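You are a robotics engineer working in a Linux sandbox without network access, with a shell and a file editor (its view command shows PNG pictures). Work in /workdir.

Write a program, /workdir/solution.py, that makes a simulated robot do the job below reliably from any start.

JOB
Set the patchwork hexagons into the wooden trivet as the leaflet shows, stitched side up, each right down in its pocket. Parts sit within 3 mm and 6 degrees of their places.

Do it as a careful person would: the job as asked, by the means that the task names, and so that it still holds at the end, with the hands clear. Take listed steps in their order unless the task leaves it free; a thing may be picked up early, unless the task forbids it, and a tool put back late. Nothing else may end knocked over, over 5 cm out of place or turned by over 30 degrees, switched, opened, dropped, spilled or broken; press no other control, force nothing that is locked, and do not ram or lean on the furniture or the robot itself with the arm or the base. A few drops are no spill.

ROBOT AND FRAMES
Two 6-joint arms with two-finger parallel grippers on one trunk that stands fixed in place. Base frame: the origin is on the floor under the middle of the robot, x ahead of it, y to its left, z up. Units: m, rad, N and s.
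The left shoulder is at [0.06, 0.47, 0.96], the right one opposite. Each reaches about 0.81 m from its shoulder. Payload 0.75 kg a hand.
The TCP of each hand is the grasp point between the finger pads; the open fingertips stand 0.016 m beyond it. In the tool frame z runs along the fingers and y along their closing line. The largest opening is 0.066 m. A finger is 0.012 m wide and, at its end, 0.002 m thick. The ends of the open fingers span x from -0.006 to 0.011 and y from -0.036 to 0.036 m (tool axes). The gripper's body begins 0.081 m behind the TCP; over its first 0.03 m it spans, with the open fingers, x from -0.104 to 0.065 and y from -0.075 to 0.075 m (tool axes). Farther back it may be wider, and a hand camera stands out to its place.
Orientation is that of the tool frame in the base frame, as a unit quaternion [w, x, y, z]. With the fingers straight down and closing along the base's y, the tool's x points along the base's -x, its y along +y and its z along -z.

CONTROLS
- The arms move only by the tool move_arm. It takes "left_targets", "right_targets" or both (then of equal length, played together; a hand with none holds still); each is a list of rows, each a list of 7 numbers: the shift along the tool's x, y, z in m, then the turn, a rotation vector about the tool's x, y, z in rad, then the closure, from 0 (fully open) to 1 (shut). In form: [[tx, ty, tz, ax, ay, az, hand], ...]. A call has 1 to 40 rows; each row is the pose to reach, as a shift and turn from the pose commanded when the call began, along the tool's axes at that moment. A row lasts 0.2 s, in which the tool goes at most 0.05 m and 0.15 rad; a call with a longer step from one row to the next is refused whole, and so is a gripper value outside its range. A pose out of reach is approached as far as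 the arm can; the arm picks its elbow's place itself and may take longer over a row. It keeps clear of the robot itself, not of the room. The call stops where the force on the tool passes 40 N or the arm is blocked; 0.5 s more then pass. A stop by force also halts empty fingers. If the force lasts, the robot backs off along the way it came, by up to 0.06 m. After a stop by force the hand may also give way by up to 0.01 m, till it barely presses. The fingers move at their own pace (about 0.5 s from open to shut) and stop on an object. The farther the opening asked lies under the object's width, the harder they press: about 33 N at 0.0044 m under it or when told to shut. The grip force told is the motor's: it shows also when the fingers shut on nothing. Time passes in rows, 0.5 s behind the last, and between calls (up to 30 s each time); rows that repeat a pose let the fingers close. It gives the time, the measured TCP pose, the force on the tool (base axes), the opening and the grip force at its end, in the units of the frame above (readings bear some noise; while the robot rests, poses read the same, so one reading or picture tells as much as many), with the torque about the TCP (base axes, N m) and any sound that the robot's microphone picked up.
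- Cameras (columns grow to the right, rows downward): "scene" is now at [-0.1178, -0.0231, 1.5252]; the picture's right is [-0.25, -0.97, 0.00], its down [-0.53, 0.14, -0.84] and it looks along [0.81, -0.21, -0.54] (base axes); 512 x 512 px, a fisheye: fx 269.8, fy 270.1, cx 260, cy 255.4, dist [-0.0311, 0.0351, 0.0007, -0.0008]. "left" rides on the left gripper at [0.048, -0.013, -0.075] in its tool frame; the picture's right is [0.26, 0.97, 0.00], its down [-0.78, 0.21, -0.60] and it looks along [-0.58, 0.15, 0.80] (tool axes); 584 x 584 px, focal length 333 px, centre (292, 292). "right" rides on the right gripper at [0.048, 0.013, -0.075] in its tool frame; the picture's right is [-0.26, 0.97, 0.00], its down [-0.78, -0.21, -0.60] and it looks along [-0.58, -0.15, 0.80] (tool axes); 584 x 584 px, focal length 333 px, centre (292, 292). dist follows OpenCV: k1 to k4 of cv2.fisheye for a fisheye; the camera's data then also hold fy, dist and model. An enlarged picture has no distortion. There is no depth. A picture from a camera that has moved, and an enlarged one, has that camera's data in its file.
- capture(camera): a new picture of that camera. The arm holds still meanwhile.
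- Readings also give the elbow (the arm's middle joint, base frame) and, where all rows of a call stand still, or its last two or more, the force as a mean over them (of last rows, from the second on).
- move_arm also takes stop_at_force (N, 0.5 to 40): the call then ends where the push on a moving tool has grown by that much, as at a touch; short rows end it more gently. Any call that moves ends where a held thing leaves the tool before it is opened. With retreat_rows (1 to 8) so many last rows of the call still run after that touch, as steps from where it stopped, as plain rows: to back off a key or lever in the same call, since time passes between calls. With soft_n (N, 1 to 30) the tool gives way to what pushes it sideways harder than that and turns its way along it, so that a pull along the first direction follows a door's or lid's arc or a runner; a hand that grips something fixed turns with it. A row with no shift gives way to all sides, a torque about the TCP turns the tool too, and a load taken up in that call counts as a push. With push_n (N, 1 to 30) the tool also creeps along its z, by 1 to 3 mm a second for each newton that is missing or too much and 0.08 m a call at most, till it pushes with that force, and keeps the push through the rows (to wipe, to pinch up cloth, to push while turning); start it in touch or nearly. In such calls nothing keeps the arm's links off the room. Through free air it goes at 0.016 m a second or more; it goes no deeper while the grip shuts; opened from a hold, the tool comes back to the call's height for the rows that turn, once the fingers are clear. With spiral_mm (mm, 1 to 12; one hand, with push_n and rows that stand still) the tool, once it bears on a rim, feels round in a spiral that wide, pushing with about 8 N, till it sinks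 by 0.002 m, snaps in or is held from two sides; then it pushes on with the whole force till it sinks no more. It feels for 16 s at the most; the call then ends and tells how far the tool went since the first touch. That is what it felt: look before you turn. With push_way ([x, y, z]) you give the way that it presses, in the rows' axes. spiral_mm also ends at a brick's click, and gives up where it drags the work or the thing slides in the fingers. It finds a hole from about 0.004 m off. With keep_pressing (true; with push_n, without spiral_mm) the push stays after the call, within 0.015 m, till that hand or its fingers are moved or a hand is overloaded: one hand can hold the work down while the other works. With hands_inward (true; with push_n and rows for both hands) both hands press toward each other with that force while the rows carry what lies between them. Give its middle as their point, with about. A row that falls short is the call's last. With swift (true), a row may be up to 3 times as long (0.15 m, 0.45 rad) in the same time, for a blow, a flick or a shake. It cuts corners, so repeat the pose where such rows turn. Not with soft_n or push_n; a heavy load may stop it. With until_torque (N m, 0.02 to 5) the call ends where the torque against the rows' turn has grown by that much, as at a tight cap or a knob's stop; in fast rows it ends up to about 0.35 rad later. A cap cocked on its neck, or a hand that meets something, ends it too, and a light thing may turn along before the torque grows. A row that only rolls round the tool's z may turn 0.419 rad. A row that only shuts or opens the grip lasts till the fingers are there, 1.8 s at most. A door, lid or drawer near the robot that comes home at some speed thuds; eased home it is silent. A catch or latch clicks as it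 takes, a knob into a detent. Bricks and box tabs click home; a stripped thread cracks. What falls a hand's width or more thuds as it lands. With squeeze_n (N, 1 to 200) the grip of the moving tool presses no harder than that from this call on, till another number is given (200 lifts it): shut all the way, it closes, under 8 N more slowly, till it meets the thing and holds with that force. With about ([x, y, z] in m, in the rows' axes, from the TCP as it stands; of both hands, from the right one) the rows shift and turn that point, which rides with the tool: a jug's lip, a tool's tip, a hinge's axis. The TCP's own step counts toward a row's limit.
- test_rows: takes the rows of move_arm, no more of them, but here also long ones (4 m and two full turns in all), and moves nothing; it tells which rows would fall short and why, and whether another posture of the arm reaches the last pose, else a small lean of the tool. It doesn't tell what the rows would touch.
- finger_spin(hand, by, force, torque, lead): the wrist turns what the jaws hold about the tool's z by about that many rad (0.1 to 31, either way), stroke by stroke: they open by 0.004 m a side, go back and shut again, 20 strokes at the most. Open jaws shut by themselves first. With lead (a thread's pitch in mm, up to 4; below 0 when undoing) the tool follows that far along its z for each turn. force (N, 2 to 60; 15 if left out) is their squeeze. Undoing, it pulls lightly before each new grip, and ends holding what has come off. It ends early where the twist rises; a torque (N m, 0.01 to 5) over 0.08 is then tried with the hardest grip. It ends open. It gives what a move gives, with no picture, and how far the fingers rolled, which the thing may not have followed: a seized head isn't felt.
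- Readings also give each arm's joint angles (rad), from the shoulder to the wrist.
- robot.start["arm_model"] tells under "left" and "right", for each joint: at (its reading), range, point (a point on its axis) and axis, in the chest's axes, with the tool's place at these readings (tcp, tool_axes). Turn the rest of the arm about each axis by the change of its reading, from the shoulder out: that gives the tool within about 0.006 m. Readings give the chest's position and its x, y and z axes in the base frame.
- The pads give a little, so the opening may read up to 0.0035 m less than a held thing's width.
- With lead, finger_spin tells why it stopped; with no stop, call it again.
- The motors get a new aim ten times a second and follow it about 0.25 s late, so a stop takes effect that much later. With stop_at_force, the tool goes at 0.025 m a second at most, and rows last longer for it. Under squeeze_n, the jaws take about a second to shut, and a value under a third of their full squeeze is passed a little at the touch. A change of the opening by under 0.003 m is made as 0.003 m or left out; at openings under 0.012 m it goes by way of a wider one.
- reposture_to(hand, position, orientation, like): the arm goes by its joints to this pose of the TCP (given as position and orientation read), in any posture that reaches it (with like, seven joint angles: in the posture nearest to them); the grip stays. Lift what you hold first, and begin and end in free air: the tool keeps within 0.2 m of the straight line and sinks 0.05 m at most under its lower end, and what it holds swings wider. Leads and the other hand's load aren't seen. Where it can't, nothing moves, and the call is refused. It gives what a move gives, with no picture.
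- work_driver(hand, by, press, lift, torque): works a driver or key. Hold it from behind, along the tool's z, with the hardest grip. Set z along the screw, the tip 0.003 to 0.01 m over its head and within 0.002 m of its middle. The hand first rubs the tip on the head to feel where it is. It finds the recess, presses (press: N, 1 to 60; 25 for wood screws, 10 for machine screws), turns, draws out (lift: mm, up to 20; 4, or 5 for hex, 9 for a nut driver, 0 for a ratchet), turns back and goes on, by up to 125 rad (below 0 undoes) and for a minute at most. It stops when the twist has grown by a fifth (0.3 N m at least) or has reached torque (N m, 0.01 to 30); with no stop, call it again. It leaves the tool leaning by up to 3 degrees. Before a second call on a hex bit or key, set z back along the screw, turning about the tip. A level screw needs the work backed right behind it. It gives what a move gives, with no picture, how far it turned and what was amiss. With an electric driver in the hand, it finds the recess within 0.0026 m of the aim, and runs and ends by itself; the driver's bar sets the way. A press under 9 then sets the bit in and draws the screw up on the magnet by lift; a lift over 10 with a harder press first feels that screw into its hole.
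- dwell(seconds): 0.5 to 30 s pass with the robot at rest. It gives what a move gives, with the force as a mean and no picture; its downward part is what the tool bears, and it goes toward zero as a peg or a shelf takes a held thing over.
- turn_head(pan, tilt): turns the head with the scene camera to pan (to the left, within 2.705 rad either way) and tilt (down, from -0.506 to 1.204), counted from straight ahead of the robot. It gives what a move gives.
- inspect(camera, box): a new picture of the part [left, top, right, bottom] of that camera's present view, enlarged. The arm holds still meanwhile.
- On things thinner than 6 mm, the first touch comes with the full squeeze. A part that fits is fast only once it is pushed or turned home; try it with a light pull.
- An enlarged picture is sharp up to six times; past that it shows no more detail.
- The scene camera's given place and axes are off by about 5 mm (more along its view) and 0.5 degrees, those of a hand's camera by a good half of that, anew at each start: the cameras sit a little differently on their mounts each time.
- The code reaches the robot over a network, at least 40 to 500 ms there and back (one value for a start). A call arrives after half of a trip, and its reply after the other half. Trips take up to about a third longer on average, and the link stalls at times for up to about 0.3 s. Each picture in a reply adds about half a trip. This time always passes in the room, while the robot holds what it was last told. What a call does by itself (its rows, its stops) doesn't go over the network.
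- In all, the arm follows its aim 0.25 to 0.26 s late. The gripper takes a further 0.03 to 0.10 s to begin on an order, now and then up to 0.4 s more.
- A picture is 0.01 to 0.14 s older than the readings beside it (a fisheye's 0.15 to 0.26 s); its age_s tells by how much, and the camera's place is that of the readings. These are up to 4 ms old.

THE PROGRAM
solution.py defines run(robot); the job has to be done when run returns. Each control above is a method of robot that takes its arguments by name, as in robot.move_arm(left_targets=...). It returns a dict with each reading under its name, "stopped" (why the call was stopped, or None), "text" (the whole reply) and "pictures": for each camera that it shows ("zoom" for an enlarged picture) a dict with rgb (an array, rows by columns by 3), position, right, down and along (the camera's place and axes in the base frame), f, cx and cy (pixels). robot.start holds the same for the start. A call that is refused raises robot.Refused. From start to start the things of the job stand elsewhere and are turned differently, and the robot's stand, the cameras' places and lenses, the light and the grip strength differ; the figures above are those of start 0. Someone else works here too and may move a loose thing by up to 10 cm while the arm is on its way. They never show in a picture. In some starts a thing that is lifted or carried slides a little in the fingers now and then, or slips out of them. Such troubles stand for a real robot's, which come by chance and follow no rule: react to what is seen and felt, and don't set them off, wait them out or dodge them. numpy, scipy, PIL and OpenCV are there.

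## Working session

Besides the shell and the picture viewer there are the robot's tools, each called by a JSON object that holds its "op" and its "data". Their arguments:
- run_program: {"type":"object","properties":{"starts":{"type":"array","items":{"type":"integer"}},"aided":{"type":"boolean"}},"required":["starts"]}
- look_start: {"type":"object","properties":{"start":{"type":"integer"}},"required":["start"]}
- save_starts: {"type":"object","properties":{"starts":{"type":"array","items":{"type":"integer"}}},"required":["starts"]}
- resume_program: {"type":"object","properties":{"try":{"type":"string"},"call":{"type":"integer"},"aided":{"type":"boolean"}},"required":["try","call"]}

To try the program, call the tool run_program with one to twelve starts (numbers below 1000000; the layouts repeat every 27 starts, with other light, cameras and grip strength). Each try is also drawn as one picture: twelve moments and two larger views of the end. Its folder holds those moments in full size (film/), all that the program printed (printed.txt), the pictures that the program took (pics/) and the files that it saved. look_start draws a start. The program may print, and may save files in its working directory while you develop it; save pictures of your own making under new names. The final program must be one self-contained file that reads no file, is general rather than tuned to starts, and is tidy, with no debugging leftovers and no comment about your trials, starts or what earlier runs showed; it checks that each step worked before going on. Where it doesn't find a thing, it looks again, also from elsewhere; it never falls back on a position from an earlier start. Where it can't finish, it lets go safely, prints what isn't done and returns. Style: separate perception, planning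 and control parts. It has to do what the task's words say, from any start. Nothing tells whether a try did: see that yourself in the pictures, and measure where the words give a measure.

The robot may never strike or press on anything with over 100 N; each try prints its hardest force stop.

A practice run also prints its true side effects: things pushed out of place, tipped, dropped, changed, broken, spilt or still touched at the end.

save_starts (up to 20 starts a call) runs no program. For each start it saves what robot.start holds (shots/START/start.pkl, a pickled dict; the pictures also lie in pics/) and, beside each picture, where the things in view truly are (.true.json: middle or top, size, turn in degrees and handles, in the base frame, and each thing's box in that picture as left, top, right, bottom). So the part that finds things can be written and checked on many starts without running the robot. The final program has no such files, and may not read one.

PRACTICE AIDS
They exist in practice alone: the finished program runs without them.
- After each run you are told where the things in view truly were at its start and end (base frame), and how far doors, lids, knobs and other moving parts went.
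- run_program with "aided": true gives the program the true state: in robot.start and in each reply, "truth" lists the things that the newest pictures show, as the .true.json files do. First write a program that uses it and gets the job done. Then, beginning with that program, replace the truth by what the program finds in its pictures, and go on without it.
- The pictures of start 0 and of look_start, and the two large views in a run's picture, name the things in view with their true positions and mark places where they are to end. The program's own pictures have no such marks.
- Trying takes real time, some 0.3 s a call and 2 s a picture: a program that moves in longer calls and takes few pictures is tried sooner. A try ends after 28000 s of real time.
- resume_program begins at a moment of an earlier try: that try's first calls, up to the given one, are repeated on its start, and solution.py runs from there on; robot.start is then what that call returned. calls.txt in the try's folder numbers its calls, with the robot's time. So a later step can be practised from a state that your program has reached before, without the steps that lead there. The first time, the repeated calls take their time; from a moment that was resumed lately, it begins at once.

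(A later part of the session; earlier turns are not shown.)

```bash
cd /workdir; ls runs/032_start1001; ls runs/032_start1001/film; tail -12 runs/032_start1001/calls.txt; head -30 runs/032_start1001/calls.txt; for d in runs/032_start*; do echo "== $d"; cat $d/printed.txt; awk '{print $0}' $d/calls.txt | grep -oE "(move_arm|capture|inspect|turn_head|test_rows|reposture_to|dwell)" | sort | uniq -c | tr '\n' ' '; echo; done
```

```text
calls.txt
film
film.png
pics
printed.txt
solution.py
00_0s.png
01_21s.png
02_45s.png
03_70s.png
04_94s.png
05_119s.png
06_144s.png
07_181s.png
08_230s.png
09_289s.png
10_358s.png
11_437s.png
301 423.3 s move_arm
302 423.4 s capture
303 425.6 s move_arm
304 425.7 s capture
305 429.5 s move_arm
306 429.6 s capture
307 431.2 s move_arm
308 433.2 s move_arm
309 433.4 s capture
310 436.1 s reposture_to
311 436.2 s inspect
312 436.7 s inspect
1 2.3 s reposture_to
2 3.6 s reposture_to
3 4.8 s turn_head
4 4.8 s capture
5 5.0 s inspect
6 8.3 s reposture_to
7 8.4 s capture
8 10.5 s move_arm
9 10.6 s capture
10 12.3 s move_arm
11 13.7 s move_arm
12 15.7 s move_arm
13 15.8 s capture
14 17.7 s move_arm
15 21.0 s move_arm
16 21.1 s capture
17 23.2 s move_arm
18 23.3 s capture
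19 27.1 s move_arm
20 27.1 s capture
21 28.8 s move_arm
22 30.8 s move_arm
23 30.9 s capture
24 33.5 s reposture_to
25 33.6 s inspect
26 34.9 s inspect
27 37.6 s reposture_to
28 37.7 s capture
29 39.7 s move_arm
30 39.8 s capture
== runs/032_start10007
Done: all hexagons sit in their pockets.
    122 capture      33 inspect     202 move_arm      36 reposture_to       1 turn_head 
== runs/032_start1001
Done: all hexagons sit in their pockets.
    100 capture      29 inspect     152 move_arm      30 reposture_to       1 turn_head 
== runs/032_start11008
Done: all hexagons sit in their pockets.
    107 capture      31 inspect     170 move_arm      32 reposture_to       1 turn_head 
== runs/032_start12008
Done: all hexagons sit in their pockets.
    101 capture      29 inspect     148 move_arm      30 reposture_to       1 turn_head 
== runs/032_start2003
Done: all hexagons sit in their pockets.
    115 capture      33 inspect     179 move_arm      36 reposture_to       1 turn_head 
== runs/032_start3003
Done: all hexagons sit in their pockets.
    114 capture      33 inspect     186 move_arm      34 reposture_to       1 turn_head 
== runs/032_start4005
Done: all hexagons sit in their pockets.
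    117 capture      33 inspect     195 move_arm      36 reposture_to       1 turn_head 
== runs/032_start5006
Done: all hexagons sit in their pockets.
    107 capture      31 inspect     153 move_arm      38 reposture_to       1 turn_head 
== runs/032_start6007
Done: all hexagons sit in their pockets.
    116 capture      31 inspect     194 move_arm      34 reposture_to       1 turn_head 
== runs/032_start7007
Done: all hexagons sit in their pockets.
    109 capture      31 inspect     176 move_arm      32 reposture_to       1 turn_head 
== runs/032_start8007
Done: all hexagons sit in their pockets.
    104 capture      29 inspect     149 move_arm      30 reposture_to       1 turn_head 
== runs/032_start9007
Done: all hexagons sit in their pockets.
    108 capture      31 inspect     159 move_arm      32 reposture_to       1 turn_head 
```

```bash
cd /workdir; cat solution.py | sed -n 1,760p
```

```text
"""Set the patchwork hexagons into the wooden trivet, in the leaflet's order.

The head camera surveys the table. Each hexagon is then taken and set with a leaning hand whose camera
looks down on it; models of the hexagons and the trivet are fitted to its pictures to steer the hand.
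"""
import itertools

import cv2
import numpy as np
from scipy.spatial.transform import Rotation

# ======================================================================================================
# What is known of the things and of the hand (m, rad)
# ======================================================================================================

TABLE_Z, BOARD_Z, TRIVET_Z = 0.740, 0.748, 0.765      # heights of the three tops
TRIVET_RADIUS = 0.125
PITCH, POCKET_WIDTH, POCKET_DEPTH = 0.0502, 0.0472, 0.007
PIECE_WIDTH, PIECE_HEIGHT, PIECE_BEVEL, STITCH_RING = 0.046, 0.017, 0.0015, 0.0187

# The leaflet's steps: a colour and its pockets (pitches toward the handle, columns to the left).
LEAFLET = [("yellow", [(0.5, 0), (-0.5, 0)]),
           ("red", [(0, 1), (0, -1)]),
           ("pink", [(1.5, 0), (-1.5, 0)]),
           ("blue", [(1, 1), (1, -1), (-1, 1), (-1, -1)]),
           ("green", [(0.5, 2), (0.5, -2), (-0.5, 2), (-0.5, -2)])]
COLOUR_OF = {pocket: colour for colour, pockets in LEAFLET for pocket in pockets}
COLOURS = [colour for colour, _ in LEAFLET]

# A finger in the tool frame, y counted from its pad: two inner corners and an outer corner of its tip, and the
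# directions of the edges that run back from there.
FINGER_TOE, FINGER_HEEL, FINGER_NAIL = np.array([[0.0083, 0, 0.0161], [-0.0013, 0, 0.0161], [0.0083, 0.0026, 0.0161]])
FINGER_BACK, FINGER_BELLY = np.array([0.2063, 0.4202, -1]), np.array([-0.3549, 0.0973, -1])

# Outermost points of one half of the gripper's body and camera, in the tool frame.
HAND_PROFILE = [(-0.0966, -0.0853), (-0.1064, -0.1062), (-0.07, -0.1), (0.066, -0.072), (0.066, -0.11)]
HAND_CORNERS = np.array([[x, y, z] for x, z in HAND_PROFILE for y in (0, 0.021)])

CAMERA_PLACE = np.array([0.048, 0.013, -0.075])       # in the right tool frame; mirrored on the left
FULL_OPENING, RELEASE_OPENING, PRESS_OPENING = 0.066, 0.049, 0.02
GRIP_DEPTH = 0.0065                                   # of the fingertips under a held hexagon's top
SQUEEZE = 18.0                                        # N

SIXTH = np.pi / 3
UP = np.array([0.0, 0.0, 1.0])
FLATS = np.array([[np.cos(k * SIXTH), np.sin(k * SIXTH), 0.0] for k in range(6)])


# ======================================================================================================
# Geometry. A pose is a 4 x 4 matrix. A hexagon's frame lies in the middle of its top, x across two flats.
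# ======================================================================================================

def turn(vector):
    return cv2.Rodrigues(np.asarray(vector, float))[0]


def turn_vector(rotation):
    return Rotation.from_matrix(rotation).as_rotvec()


def pose(position=(0, 0, 0), rotation=np.eye(3)):
    matrix = np.eye(4)
    matrix[:3, :3], matrix[:3, 3] = rotation, position
    return matrix


def level_pose(x, y, z, yaw):
    return pose([x, y, z], turn(UP * yaw))


def inverse(frame):
    return pose(-frame[:3, :3].T @ frame[:3, 3], frame[:3, :3].T)


def carry(frame, points):
    return np.asarray(points, float) @ frame[:3, :3].T + frame[:3, 3]


def shifted(frame, x, y, z):
    """The frame moved along its own axes."""
    return frame @ pose([x, y, z])


def nudged(frame, step):
    """The frame shifted by step[:3] and turned about its own origin by step[3:], in the outer axes."""
    return pose(frame[:3, 3] + step[:3], turn(step[3:]) @ frame[:3, :3])


def difference(frame, other):
    """The step that nudges other onto frame."""
    return np.r_[frame[:3, 3] - other[:3, 3], turn_vector(frame[:3, :3] @ other[:3, :3].T)]


def raised(frame, height):
    return pose(frame[:3, 3] + UP * height, frame[:3, :3])


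def yaw_of(frame):
    return np.arctan2(frame[1, 0] - frame[0, 1], frame[0, 0] + frame[1, 1])


def distance(frame, other):
    """Distance of two frames as seen from above."""
    return np.linalg.norm(frame[:2, 3] - other[:2, 3])


def spun(frame, sixths):
    return frame @ level_pose(0, 0, 0, sixths * SIXTH)


def spun_like(frame, other):
    """Of a hexagon's six equal frames, the one nearest to other."""
    return spun(frame, round(yaw_of(inverse(frame) @ other) / SIXTH))


def unit(vectors):
    return vectors / np.maximum(np.linalg.norm(vectors, axis=-1, keepdims=True), 1e-12)


def ramp(values, low, high):
    return np.clip((values - low) / (high - low), 0, 1)


def directions(angles):
    return np.c_[np.cos(angles), np.sin(angles)]


def hexagon(width, z=0.0):
    return (FLATS + np.roll(FLATS, -1, axis=0)) * width / 3 + UP * z


def pocket_middle(pocket):
    return np.array([pocket[0] * PITCH, pocket[1] * PITCH * np.sin(SIXTH), 0.0])


def seat(trivet, pocket):
    """Pose of a hexagon that sits right down in this pocket."""
    return trivet @ pose(pocket_middle(pocket) + UP * (PIECE_HEIGHT - POCKET_DEPTH))


def seats_of(trivet, pockets):
    return {pocket: seat(trivet, pocket) for pocket in pockets}


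PIECE_CORNERS = np.vstack([hexagon(PIECE_WIDTH - 2 * PIECE_BEVEL), hexagon(PIECE_WIDTH, -PIECE_BEVEL),
                           hexagon(PIECE_WIDTH, PIECE_BEVEL - PIECE_HEIGHT),
                           hexagon(PIECE_WIDTH - 2 * PIECE_BEVEL, -PIECE_HEIGHT)])
SEATED_CORNERS = np.vstack([PIECE_CORNERS[:12], hexagon(PIECE_WIDTH, POCKET_DEPTH - PIECE_HEIGHT - 0.0005)])


# ======================================================================================================
# Perception: pictures, and models fitted to their edges
# ======================================================================================================

def chroma(rgb):
    """log(red / green) and log(blue / green): the same in light and in shade."""
    logs = np.log(rgb + 4.0)
    return logs[..., 0] - logs[..., 1], logs[..., 2] - logs[..., 1]


LIKENESS = {
    "yellow": lambda a, b: ramp(-b - 1.6 * np.abs(a), 0.2, 0.45),
    "red": lambda a, b: ramp(a, 0.4, 0.7) * ramp(b + 0.15 * a, -0.12, 0.04),
    "pink": lambda a, b: ramp(b - 0.14 * a, -0.005, 0.03) * ramp(a + 0.4 * b, 0.035, 0.09) * ramp(a, 0.75, 0.55),
    "white": lambda a, b: ramp(a, -0.04, -0.01) * ramp(b, -0.06, -0.02) * ramp(a + b, 0.4, 0.25),
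    "blue": lambda a, b: ramp(b, 0.12, 0.3) * ramp(-a, 0.03, 0.15),
    "green": lambda a, b: ramp(np.minimum(-a, -b), 0.1, 0.3),
    "wood": lambda a, b: ramp(a, 0.1, 0.25) * ramp(-b, 0.04, 0.14),
    "floor": lambda a, b: ramp(-b - a, -0.1, 0.06) * ramp(-b, 0.04, 0.12) * ramp(b + 1.6 * np.abs(a), -0.4, -0.25)
                          * ramp(a, -0.06, 0.0),
    "board": lambda a, b: ramp(np.hypot(a, b), 0.12, 0.06),
}


class Picture:
    """A pinhole picture, white-balanced by the given gains, with its camera's pose."""

    def __init__(self, data, gains=(1, 1, 1)):
        axes = Rotation.from_matrix(np.c_[data["right"], data["down"], data["along"]]).as_matrix()
        self.pose = pose(data["position"], axes)
        self.f, self.centre = data["f"], np.array([data["cx"], data["cy"]]) - 0.5
        self.raw = np.asarray(data["rgb"], np.float32)
        self.balance(gains)

    def balance(self, gains):
        smooth = cv2.GaussianBlur(self.raw, (0, 0), 0.7)
        rgb, clipped = smooth * np.float32(gains), ramp(smooth, 245, 253)
        self.rgb = rgb + clipped * (rgb.max(-1, keepdims=True) - rgb)     # what is overexposed has no tint
        self.maps = {"glare": ramp(smooth.min(-1), 225, 245)}

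    @property
    def eye(self):
        return self.pose[:3, 3]

    def project(self, points):
        local = (points - self.eye) @ self.pose[:3, :3]
        return self.centre + self.f * local[..., :2] / np.maximum(local[..., 2:], 1e-3)

    def nearer(self, point, rise):
        """The point that is seen at the same pixel but lies higher by rise."""
        return point + (self.eye - point) * rise / (self.eye - point)[2]

    def contains(self, pixels, margin=3):
        return ((pixels > margin) & (pixels < np.array(self.raw.shape[1::-1]) - 1 - margin)).all(-1)

    def pixels_per_metre(self, point):
        return self.f / max((point - self.eye) @ self.pose[:3, 2], 0.02)

    def likeness(self, kind):
        """For each pixel, from 0 to 1, how much it looks like that material."""
        if kind not in self.maps:
            brightness = self.rgb.max(-1)
            if kind == "finger":
                self.maps[kind] = ramp(brightness, 125, 70) * ramp(brightness - self.rgb.min(-1), 40, 20)
            else:
                self.maps[kind] = LIKENESS[kind](*chroma(self.rgb)) * ramp(brightness, 25, 55)
        return self.maps[kind]

    @staticmethod
    def sample(image, pixels):
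        return cv2.remap(image, pixels.astype(np.float32), None, cv2.INTER_LINEAR)


def peak(scores, values):
    """Per row, the index of the best score, refined by the parabola through the values there."""
    best, rows = scores[:, 1:-1].argmax(1) + 1, np.arange(len(scores))
    before, here, after = values[rows, best - 1], values[rows, best], values[rows, best + 1]
    shift = 0.5 * (before - after) / np.minimum(before - 2 * here + after, -1e-6)
    return best + np.clip(shift, -1, 1), scores[rows, best]


def find_marks(picture, points, tangents, outward, kind, reach):
    """Search across a model's lines, up to reach pixels away, for the border of a material or for stitches.

    Returns for each point the line's normal in the picture, the pixel found and its clarity from 0 to 1.
    """
    pixels = picture.project(points)
    along = unit(picture.project(points + 1e-4 * tangents) - pixels)
    normals = along[:, ::-1] * [1, -1]
    normals *= np.where(((picture.project(points + 1e-4 * outward) - pixels) * normals).sum(1) < 0, -1, 1)[:, None]
    steps = np.arange(-2 * np.ceil(reach) - 6, 2 * np.ceil(reach) + 7) / 2
    line = pixels[:, None] + steps[:, None] * normals[:, None]
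    lines = [line + side * along[:, None] for side in (-1.2, 0, 1.2)]
    colour = sum(picture.sample(picture.rgb, each) for each in lines) / 3
    light = colour.mean(-1)[:, 5:-5] + 40
    if kind == "stitch":
        white = colour.min(-1)
        values = white[:, 5:-5] - (white[:, :-10] + white[:, 10:]) / 2
        scores = (white[:, 5:-5] - np.maximum(white[:, :-10], white[:, 10:])) / light / 0.06
    elif kind == "crease":
        values = colour[:, 4:-6, 0] - colour[:, 6:-4, 0]
        scores = np.sqrt(np.maximum(values, 0) / light / 0.08) * ramp(colour[:, :-10, 0] - colour[:, 10:, 0], 8, 35)
        scores *= np.maximum(*(picture.sample(picture.likeness(pale), line) for pale in ("pink", "white")))[:, :-10]
    elif kind in ("foot", "brink"):                   # of a pocket's wall, which is darker than the floor and the top
        shade = np.log(colour.mean(-1) + 20) * (1 if kind == "foot" else -1)
        values = shade[:, 4:-6] - shade[:, 6:-4]
        wood = picture.sample(picture.likeness("wood"), line)
        scores = np.sqrt(np.maximum(values, 0) / 0.12) * ramp(shade[:, :-10] - shade[:, 10:], 0.05, 0.3)
        scores *= np.minimum(wood[:, :-10], wood[:, 10:])
    else:
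        values = np.linalg.norm(colour[:, 6:-4] - colour[:, 4:-6], axis=-1)
        share = sum(picture.sample(picture.likeness(kind), each) for each in lines) / 3
        border = share[:, :-10] - share[:, 10:]
        if kind == "pink":                            # its white checks end where the picture gets darker
            inside, outside = colour[:, :-10], colour[:, 10:]
            darker = ramp(inside.min(-1) - outside.min(-1), 10, 45) * (inside[..., 0] > outside[..., 0] + 6)
            white = picture.sample(picture.likeness("white"), line)[:, :-10]
            border = np.maximum(border, white * darker * (1 - share[:, 10:]))
        scores = np.sqrt(values / light / 0.08) * border
    steps = steps[5:-5]
    crest = np.ones_like(values, bool)
    crest[:, 1:-1] = (values[:, 1:-1] >= values[:, :-2]) & (values[:, 1:-1] >= values[:, 2:])
    index, clarity = peak(np.maximum(scores, 0) * crest * np.exp(-0.5 * (steps / reach) ** 2), values)
    return normals, pixels + (steps[0] + index / 2)[:, None] * normals, ramp(clarity, 0.15, 0.8)


def behind_pieces(points, eye, pieces, margin=0.0005):
    """Which points are hidden from the eye by one of the hexagons at these poses."""
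    hidden = np.zeros(len(points), bool)
    faces = np.vstack([FLATS, UP, -UP])
    limits = np.r_[np.full(6, PIECE_WIDTH / 2 + margin), margin, PIECE_HEIGHT]
    for piece in pieces:
        back = inverse(piece)
        start = carry(back, points) @ faces.T - limits
        slope = faces @ carry(back, eye) - limits - start
        crossing = -start / np.where(np.abs(slope) < 1e-9, 1e-9, slope)
        enter = np.where(slope < 0, crossing, 0).max(1)
        hidden |= enter < np.where(slope >= 0, crossing, 1).min(1)
    return hidden


def placed(frame, lines):
    """Lines that are given in a frame's own axes, in the outer ones."""
    axes = frame[:3, :3].T
    return [(carry(frame, points), tangents @ axes, outward @ axes, kind) for points, tangents, outward, kind in lines]


def ring_line(radius, z, count):
    """Points, so many to a side, on a hexagon with this inner radius; their tangents; the outward directions."""
    outward = np.repeat(FLATS, count, axis=0)
    tangents = np.cross(UP, outward)
    along = np.tile(np.arange(count) + 0.5 - count / 2, 6)[:, None] * 2 * np.tan(SIXTH / 2) / count
    return (outward + tangents * along) * radius + UP * z, tangents, outward


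def piece_lines(picture, piece, colour, corners=PIECE_CORNERS):
    """Points on a hexagon's outline and stitches: a list of (points, tangents, outward, kind)."""
    hull = corners[cv2.convexHull(picture.project(carry(piece, corners)).astype(np.float32), returnPoints=False)[:, 0]]
    points, tangents = [], []
    for start, end in zip(hull, np.roll(hull, -1, axis=0)):
        count = int(np.linalg.norm(end - start) / 0.003)
        points += [start + (end - start) * (k + 1) / (count + 1) for k in range(count)]
        tangents += [end - start] * count
    lines = [(np.array(points), unit(np.array(tangents)), unit(points - corners.mean(0)), colour),
             (*ring_line(STITCH_RING, 0, 4), "stitch")]
    if colour == "pink":                              # its stitches hardly show, but its top is brighter than its sides
        crease = points, _, outward = ring_line((PIECE_WIDTH - PIECE_BEVEL) / 2, -PIECE_BEVEL / 2, 7)
        facing = (unit(carry(inverse(piece), picture.eye) - points) * outward).sum(1) > 0.1
        lines.append((*(part[facing] for part in crease), "crease"))
    return placed(piece, lines)


def trivet_lines(picture, trivet, filled):
    """Points on the empty pockets' near rims and far walls, and on the trivet's outline."""
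    eye = carry(inverse(trivet), picture.eye)
    lines = []
    empty = [pocket for pocket in COLOUR_OF if pocket not in filled]
< truncated lines 328-512 >
... = guesses[:3] if last is None else [level_pose(x, y, TRIVET_Z, yaw_of(last))] + guesses[:3]
    spread = [0.02, 0.02, 1e-4, 1e-3, 1e-3, 0.2]
    return best_fit(picture, trivet_model(picture, filled), guesses, spread, 0.008, enough=0.4)


def colour_spots(picture, colour, middle, half, seats):
    """Places within a level square where a patch of a hexagon's size has this colour.

    What seated hexagons of the same colour account for only counts where some of the patch sticks out.
    """
    grid = ground_grid(middle, half, middle[2] - PIECE_HEIGHT / 2)
    pixels = picture.project(grid)
    view = picture.sample(picture.likeness(colour), pixels)
    if colour == "pink":                              # in bright light only its darkest checks keep their colour
        near = cv2.dilate(cv2.blur(view, (2, 2)), np.ones((9, 9), np.uint8))
        view = np.maximum(view, near * picture.sample(picture.likeness("glare"), pixels))
    alike = [piece for pocket, piece in seats.items() if COLOUR_OF[pocket] == colour]
    seated = view > 0.05
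    seated[seated] = behind_pieces(grid[seated], picture.eye, alike, 0.002)
    score = ring_mean(view * ~seated, 0, 0.024)
    score += 0.5 * ring_mean(view * seated, 0, 0.024) * ramp(score, 0.08, 0.16)
    score = cv2.GaussianBlur(score - 0.8 * ring_mean(view * ~seated, 0.038, 0.044), (0, 0), 2)
    peaks = (score > 0.22) & (score >= cv2.dilate(score, np.ones((17, 17), np.uint8)))
    return [grid[row, column] + UP * PIECE_HEIGHT / 2 for row, column in np.argwhere(peaks)]


def fit_level_piece(picture, colour, place, spread, hidden=None):
    guesses = [level_pose(*place, yaw) for yaw in np.radians([0, 20, 40])]
    return best_fit(picture, piece_model(picture, colour, hidden), guesses, spread, 0.005)


def fit_piece(picture, colour, guess, reach, hidden=None, level=False):
    """Fit a hexagon seen from close by. Unless it is known to lie level, try other tilts where the fit is poor."""
    tilts = [np.zeros(3)] + ([] if level else list(FLATS * 0.25))
    guesses = [guess @ pose(rotation=turn(tilt)) for tilt in tilts]
    spread = [0.02] * 3 + [0.04 if level else 0.2] * 2 + [0.2]
    return best_fit(picture, piece_model(picture, colour, hidden), guesses, spread, reach, enough=0.65)


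def seek_piece(picture, colour, guess, hidden, seats, level):
    """Fit the loose hexagon of this colour that lies nearest to the guess, whatever its turn; None if there is none."""
    def covered(points):
        return hidden(points) | behind_pieces(points, picture.eye, seats.values(), -0.0005)

    def remoteness(place):
        return np.linalg.norm(place - guess[:3, 3])
    places = [place for place in colour_spots(picture, colour, guess[:3, 3], 0.08, seats) if remoteness(place) < 0.04]
    places, best = sorted(places, key=remoteness)[:1] + [guess[:3, 3]], None
    for place, yaw in itertools.product(places, (0, SIXTH / 3, -SIXTH / 3)):
        fit = fit_piece(picture, colour, pose(place, turn(UP * yaw) @ guess[:3, :3]), 0.008, covered, level)
        loose = all(np.linalg.norm((fit.pose - piece)[:3, 3]) > 0.01 for piece in seats.values())
        if loose and fit.score > (best.score if best else 0.25):
            best = fit
            if best.score > 0.6:
                break
    return best


def seek_standing_piece(picture, colour, near, hidden, seats):
    """The middle and the axis of a hexagon of this colour that stands on its edge near this pose; None if none does."""
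    standing = pose(rotation=turn([0, np.pi / 2, 0])) @ pose(UP * PIECE_HEIGHT / 2)
    for place in colour_spots(picture, colour, near[:3, 3] + UP * (PIECE_WIDTH - PIECE_HEIGHT) / 2, 0.05, seats):
        guesses = [level_pose(*place - UP * PIECE_HEIGHT / 2, yaw) @ standing for yaw in np.arange(12) * SIXTH / 2]
        fit = best_fit(picture, piece_model(picture, colour, hidden), guesses, [0.01] * 3 + [0.3, 0.02, 0.02], 0.008)
        if fit.share(colour) > 0.5:
            return carry(fit.pose, -UP * PIECE_HEIGHT / 2), fit.pose[:3, 2]
    return None


def is_upturned(picture, fit, colour):
    """Whether a hexagon between the fingers shows its outline but no stitches. On pink they fade in bright light."""
    ring = picture.project(carry(fit.pose, ring_line(STITCH_RING, 0, 4)[0]))
    washed_out = np.percentile(picture.sample(picture.raw, ring[None]).min(-1), 10) > 215
    return fit.share("stitch") < (0.04 if colour == "pink" else 0.15) and fit.share(colour) > 0.25 and not washed_out


def seek_trivet(picture, filled, guess, hidden):
    """Fit the trivet as a hand sees it; None unless its outline and its pockets agree with the picture."""
    model, spread = trivet_model(picture, filled, hidden), [0.02] * 3 + [0.1] * 3
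    fit = fit_model(picture, model, guess, spread, 0.004)
    if fit.score < 0.5:
        guesses = [shifted(guess, x, y, 0) for x, y in ((0, 0), (0.018, 0), (-0.018, 0), (0, 0.018), (0, -0.018))]
        fit = max(fit, best_fit(picture, model, guesses, spread, 0.01, enough=0.5), key=lambda fit: fit.score)
    return fit if fit.score > 0.28 and (fit.share("wood") > 0.15 or len(fit.marks.get("wood", [])) < 12) else None


class HandCamera:
    """The camera on a gripper. Its place on its mount is measured from the fingers in its pictures."""

    def __init__(self, data, tool):
        told = inverse(tool) @ Picture(data).pose
        self.given = self.mount = pose(CAMERA_PLACE * [1, np.sign(told[1, 3]), 1], told[:3, :3])
        self.cast, self.quality, self.offsets = ColourCast(), 0.0, []

    def picture(self, data, reading, opening):
        """The picture, placed by the arm's readings; a function that tells which points the fingers hide; the tool.

        The camera's told place is steadier than the tool's reading, but lies off it by a constant shift.
        """
        picture = Picture(data)
        tool = picture.pose @ inverse(self.given)
        self.offsets.append(reading[:3, 3] - tool[:3, 3])
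        tool[:3, 3] += np.mean(self.offsets, axis=0)
        picture.balance(self.cast.gains(picture))
        if self.quality < 0.8 and opening > 0.055:
            self.calibrate(picture, opening)
        picture.pose = tool @ self.mount
        mask = np.zeros(picture.raw.shape[:2], np.uint8)
        outline = np.array([FINGER_HEEL, FINGER_TOE, FINGER_NAIL, FINGER_NAIL + 0.075 * FINGER_BACK,
                            FINGER_HEEL + 0.09 * FINGER_BELLY])
        for mirror in ([1, 1, 1], [1, -1, 1]):
            pixels = picture.project(carry(tool, (outline + [0, opening / 2, 0]) * mirror))
            cv2.fillPoly(mask, [np.int32(pixels.round())], 1)
        mask = cv2.dilate(mask, np.ones((9, 9), np.uint8))

        def hidden(points):
            columns, rows = np.clip(picture.project(points).round().astype(int), 0, len(mask) - 1).T
            return mask[rows, columns] > 0
        return picture, hidden, tool

    def calibrate(self, picture, opening):
        lengths, shares = np.linspace(0.004, 0.04, 10)[:, None], np.linspace(0.2, 0.8, 5)[:, None]
        points = np.vstack([FINGER_NAIL + lengths * FINGER_BACK, FINGER_HEEL + lengths * FINGER_BELLY,
                            FINGER_TOE + shares * (FINGER_HEEL - FINGER_TOE)]) + [0, opening / 2, 0]
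        tangents = unit(np.repeat([FINGER_BACK, FINGER_BELLY, [1, 0, 0]], [10, 10, 5], axis=0))
        outward = unit(np.repeat([[0.5, 1, 0.5], [-1, -1, 0], [0, -1, 0.3]], [10, 10, 5], axis=0))
        points, tangents, outward = (np.vstack([each, each * [1, -1, 1]]) for each in (points, tangents, outward))
        picture.pose = self.given
        fit = fit_model(picture, lambda hand: shown(picture, [(carry(hand, points), tangents, outward, "finger")]),
                        pose(), [0.004] * 3 + [0.004] * 3, 0.008)
        if fit.score > max(self.quality, 0.4):
            self.mount, self.quality = inverse(fit.pose) @ self.given, fit.score


class Piece:
    """A loose hexagon; level tells that it lies well within the board, upturned that it shows no stitches."""

    def __init__(self, colour, frame, score=1.0, level=False):
        self.colour, self.pose, self.score, self.level, self.upturned = colour, frame, score, level, False


class World:
    """What the head camera sees: the trivet, the loose hexagons, and free spots on the board."""

    def __init__(self, picture, trivet, filled, misses=()):
        """misses are places where a closer look showed no hexagon: patches there are doubted."""
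        self.trivet, self.seats, self.pieces = trivet, seats_of(trivet, filled), []
        for colour, pockets in LEAFLET:
            wanted = len(set(pockets) - set(filled))
            found = self.candidates(picture, colour) + self.suspects(picture, colour) if wanted else []
            for piece in found:
                piece.score -= 0.3 * sum(distance(piece.pose, miss) < 0.02 for miss in misses)
            found.sort(key=lambda piece: -piece.score)
            self.pieces += [piece for piece in found[:wanted] if piece.score > 0]
        grid = ground_grid(trivet[:2, 3], 0.26, BOARD_Z)
        board = picture.sample(picture.likeness("board"), picture.project(grid))
        free = (ring_mean(board, 0, 0.016) > 0.9) & (ring_mean(board, 0, 0.03) > 0.75)
        free &= np.linalg.norm(grid - trivet[:3, 3], axis=-1) > TRIVET_RADIUS + 0.036
        for piece in self.pieces:
            free &= np.linalg.norm(grid[..., :2] - piece.pose[:2, 3], axis=-1) > 0.064
        self.spots = grid[::7, ::7][free[::7, ::7]] + UP * PIECE_HEIGHT

    def on_trivet(self, piece):
        return distance(piece.pose, self.trivet) < TRIVET_RADIUS + 0.01

    def room(self, place, *apart):
        """How far a place lies from the nearest hexagon but these; the trivet's rim counts like a hexagon's."""
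        gaps = np.linalg.norm([(other[:3, 3] - place)[:2] for other in [self.trivet] + self.obstacles(*apart)], axis=1)
        return min(gaps[0] - TRIVET_RADIUS + PIECE_WIDTH / 2, *gaps)

    def obstacles(self, *apart):
        """The poses of all hexagons but these."""
        return list(self.seats.values()) + [piece.pose for piece in self.pieces if piece not in apart]

    def candidates(self, picture, colour):
        """Patches of this colour, scored by how hexagonal they are and how bare the table is around them."""
        bare = np.maximum(picture.likeness("board"), picture.likeness("wood"))
        found = []
        for place in colour_spots(picture, colour, [0.5, 0.0, BOARD_Z + PIECE_HEIGHT], 0.6, self.seats):
            if np.linalg.norm(place[:2] - self.trivet[:2, 3]) < TRIVET_RADIUS + 0.01:
                place = picture.nearer(place, TRIVET_Z - BOARD_Z)
            if 0.15 < place[0] < 0.85:
                fit = fit_level_piece(picture, colour, place, [0.02, 0.02, 1e-3, 0.02, 0.02, 0.3],
                                      lambda points: behind_pieces(points, picture.eye, self.seats.values()))
                around = carry(fit.pose, [hexagon(width, -PIECE_HEIGHT / 2) for width in (0.07, 0.08, 0.09)])
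                around = picture.project(around)
                score = fit.share(colour) + 0.5 * picture.sample(bare, around).mean()
                if fit.share(colour) > 0.2 and all(distance(fit.pose, other.pose) > 0.025 for other in found):
                    found.append(Piece(colour, fit.pose, score, self.is_well_on_board(picture, fit.pose)))
        return found

    def suspects(self, picture, colour):
        """Places where a fallen hexagon would pass for a seated one of its colour; worth a look if one is missing."""
        return [Piece(colour, pose(picture.nearer(piece[:3, 3], PIECE_HEIGHT), piece[:3, :3]), 0.1)
                for pocket, piece in self.seats.items() if COLOUR_OF[pocket] == colour]

    def is_well_on_board(self, picture, frame):
        if distance(frame, self.trivet) < TRIVET_RADIUS + 0.025:
            return False
        around = carry(frame, np.vstack([hexagon(0.064, -PIECE_HEIGHT), FLATS * 0.036 - UP * PIECE_HEIGHT]))
        around = around[np.linalg.norm(around - self.trivet[:3, 3], axis=1) > TRIVET_RADIUS + 0.015]
        around = picture.project(around[None])
        board, table = (picture.sample(picture.likeness(kind), around).sum() for kind in ("board", "wood"))
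        return board > 3 * table + 2


# ======================================================================================================
# Planning: the arms' kinematics, grips, and the choice of the next move
# ======================================================================================================

LEANS = np.radians([15, 22, 28, 33, 37, 40, 42, 44])  # of the fingers from the vertical; far pockets need much
WAYS = (-1, 1)                                        # round which the wrist may have rolled
MOST_STRAIN = 4.0
RELAY_COST = 1.5                                      # of setting a hexagon down on the way, to grip it anew
FAILURE_COST = 0.7                                    # of each earlier failure with the hand held the same way
TIPPED = pose(rotation=turn([-2.05, 0, 0]))           # a hexagon that is let go like this falls on its other face
BODY_EDGE = np.array([0.18, 0.91])                    # x and z of the upper front edge of the robot's own body

# Small turns by which a hand may miss a hexagon's own axes where that eases the arm: entering a pocket, taking.
POCKET_EASES = np.array([[0, 0, 0]] + [[size * np.cos(angle), size * np.sin(angle), yaw] for size in (0.04, 0.08)
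                                       for angle in np.arange(8) * np.pi / 4 for yaw in (0, -0.02, 0.02)])
TAKE_EASES = np.array([[0, tilt, yaw] for tilt in (0, -0.05, 0.05, -0.1, 0.1) for yaw in (0, -0.06, 0.06)])


def eased_frames(eases):
    """The turns as poses, and their costs."""
    return np.array([pose(rotation=turn(ease)) for ease in eases]), np.abs(eases) @ [5, 5, 8]


class Chain:
    """An arm's kinematics: waist, shoulder, elbow, and a wrist of three joints that meet in one point.

    Joints that read mirrored on one arm are counted the same way round on both.
    """

    MOVING = [0, 1, 3, 4, 5, 6]

    def __init__(self, start, side):
        model = start["arm_model"][side]
        shoulder, elbow, wrist = (np.array(model["point"][k]) for k in (1, 3, 5))
        self.base = pose(start["chest position"], np.transpose(start["chest axes"])) @ pose(shoulder)
        links = np.diff([shoulder, elbow, wrist, model["tcp"]], axis=0)
        self.upper, self.fore, self.hand = np.linalg.norm(links, axis=1)
        self.crook = np.arcsin(links[0] @ np.cross(model["axis"][1], UP) / self.upper) - model["at"][1]
        mirror = np.sign(model["axis"][0][2])
        self.signs = np.array([mirror, 1, 1, mirror, 1, mirror])
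        self.low, self.high = np.array(model["range"])[self.MOVING].T
        self.low[2] = self.crook + 0.09               # the elbow doesn't straighten any further
        self.sight = np.zeros(6)                      # from the trivet as the head sees it to where this arm finds it
```

```bash
cd /workdir; cat > m32.py <<'E'
import glob,os,cv2,numpy as np
ds=sorted(glob.glob('runs/032_start*'),key=lambda d:int(d.split('start')[1]))
ims=[]
for d in ds:
    z=sorted(glob.glob(d+'/pics/*_zoom.png'))
    a=[cv2.imread(p) for p in z[-2:]]
    print(d,[x.shape for x in a],z[-2:])
    im=a[-1].copy()
    cv2.putText(im,d.split('start')[1],(5,25),0,0.8,(0,0,0),2)
    ims.append(cv2.resize(im,(640,int(640*im.shape[0]/im.shape[1]))))
h=max(i.shape[0] for i in ims)
ims=[np.pad(i,((0,h-i.shape[0]),(0,0),(0,0))) for i in ims]
for k in range(2):
    s=ims[6*k:6*k+6]
    cv2.imwrite(f'end32_{k}.png',np.vstack([np.hstack(s[:3]),np.hstack(s[3:])]))
E
python m32.py
```

```text
runs/032_start1001 [(512, 512, 3), (512, 512, 3)] ['runs/032_start1001/pics/352_zoom.png', 'runs/032_start1001/pics/353_zoom.png']
runs/032_start2003 [(512, 512, 3), (512, 512, 3)] ['runs/032_start2003/pics/408_zoom.png', 'runs/032_start2003/pics/409_zoom.png']
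runs/032_start3003 [(512, 512, 3), (512, 512, 3)] ['runs/032_start3003/pics/412_zoom.png', 'runs/032_start3003/pics/413_zoom.png']
runs/032_start4005 [(512, 512, 3), (512, 512, 3)] ['runs/032_start4005/pics/427_zoom.png', 'runs/032_start4005/pics/428_zoom.png']
runs/032_start5006 [(512, 512, 3), (512, 512, 3)] ['runs/032_start5006/pics/371_zoom.png', 'runs/032_start5006/pics/372_zoom.png']
runs/032_start6007 [(512, 512, 3), (512, 512, 3)] ['runs/032_start6007/pics/422_zoom.png', 'runs/032_start6007/pics/423_zoom.png']
runs/032_start7007 [(512, 512, 3), (512, 512, 3)] ['runs/032_start7007/pics/394_zoom.png', 'runs/032_start7007/pics/395_zoom.png']
runs/032_start8007 [(512, 512, 3), (512, 512, 3)] ['runs/032_start8007/pics/354_zoom.png', 'runs/032_start8007/pics/355_zoom.png']
runs/032_start9007 [(512, 512, 3), (512, 512, 3)] ['runs/032_start9007/pics/374_zoom.png', 'runs/032_start9007/pics/375_zoom.png']
runs/032_start10007 [(512, 512, 3), (512, 512, 3)] ['runs/032_start10007/pics/442_zoom.png', 'runs/032_start10007/pics/443_zoom.png']
runs/032_start11008 [(512, 512, 3), (512, 512, 3)] ['runs/032_start11008/pics/385_zoom.png', 'runs/032_start11008/pics/386_zoom.png']
runs/032_start12008 [(512, 512, 3), (512, 512, 3)] ['runs/032_start12008/pics/350_zoom.png', 'runs/032_start12008/pics/351_zoom.png']
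```

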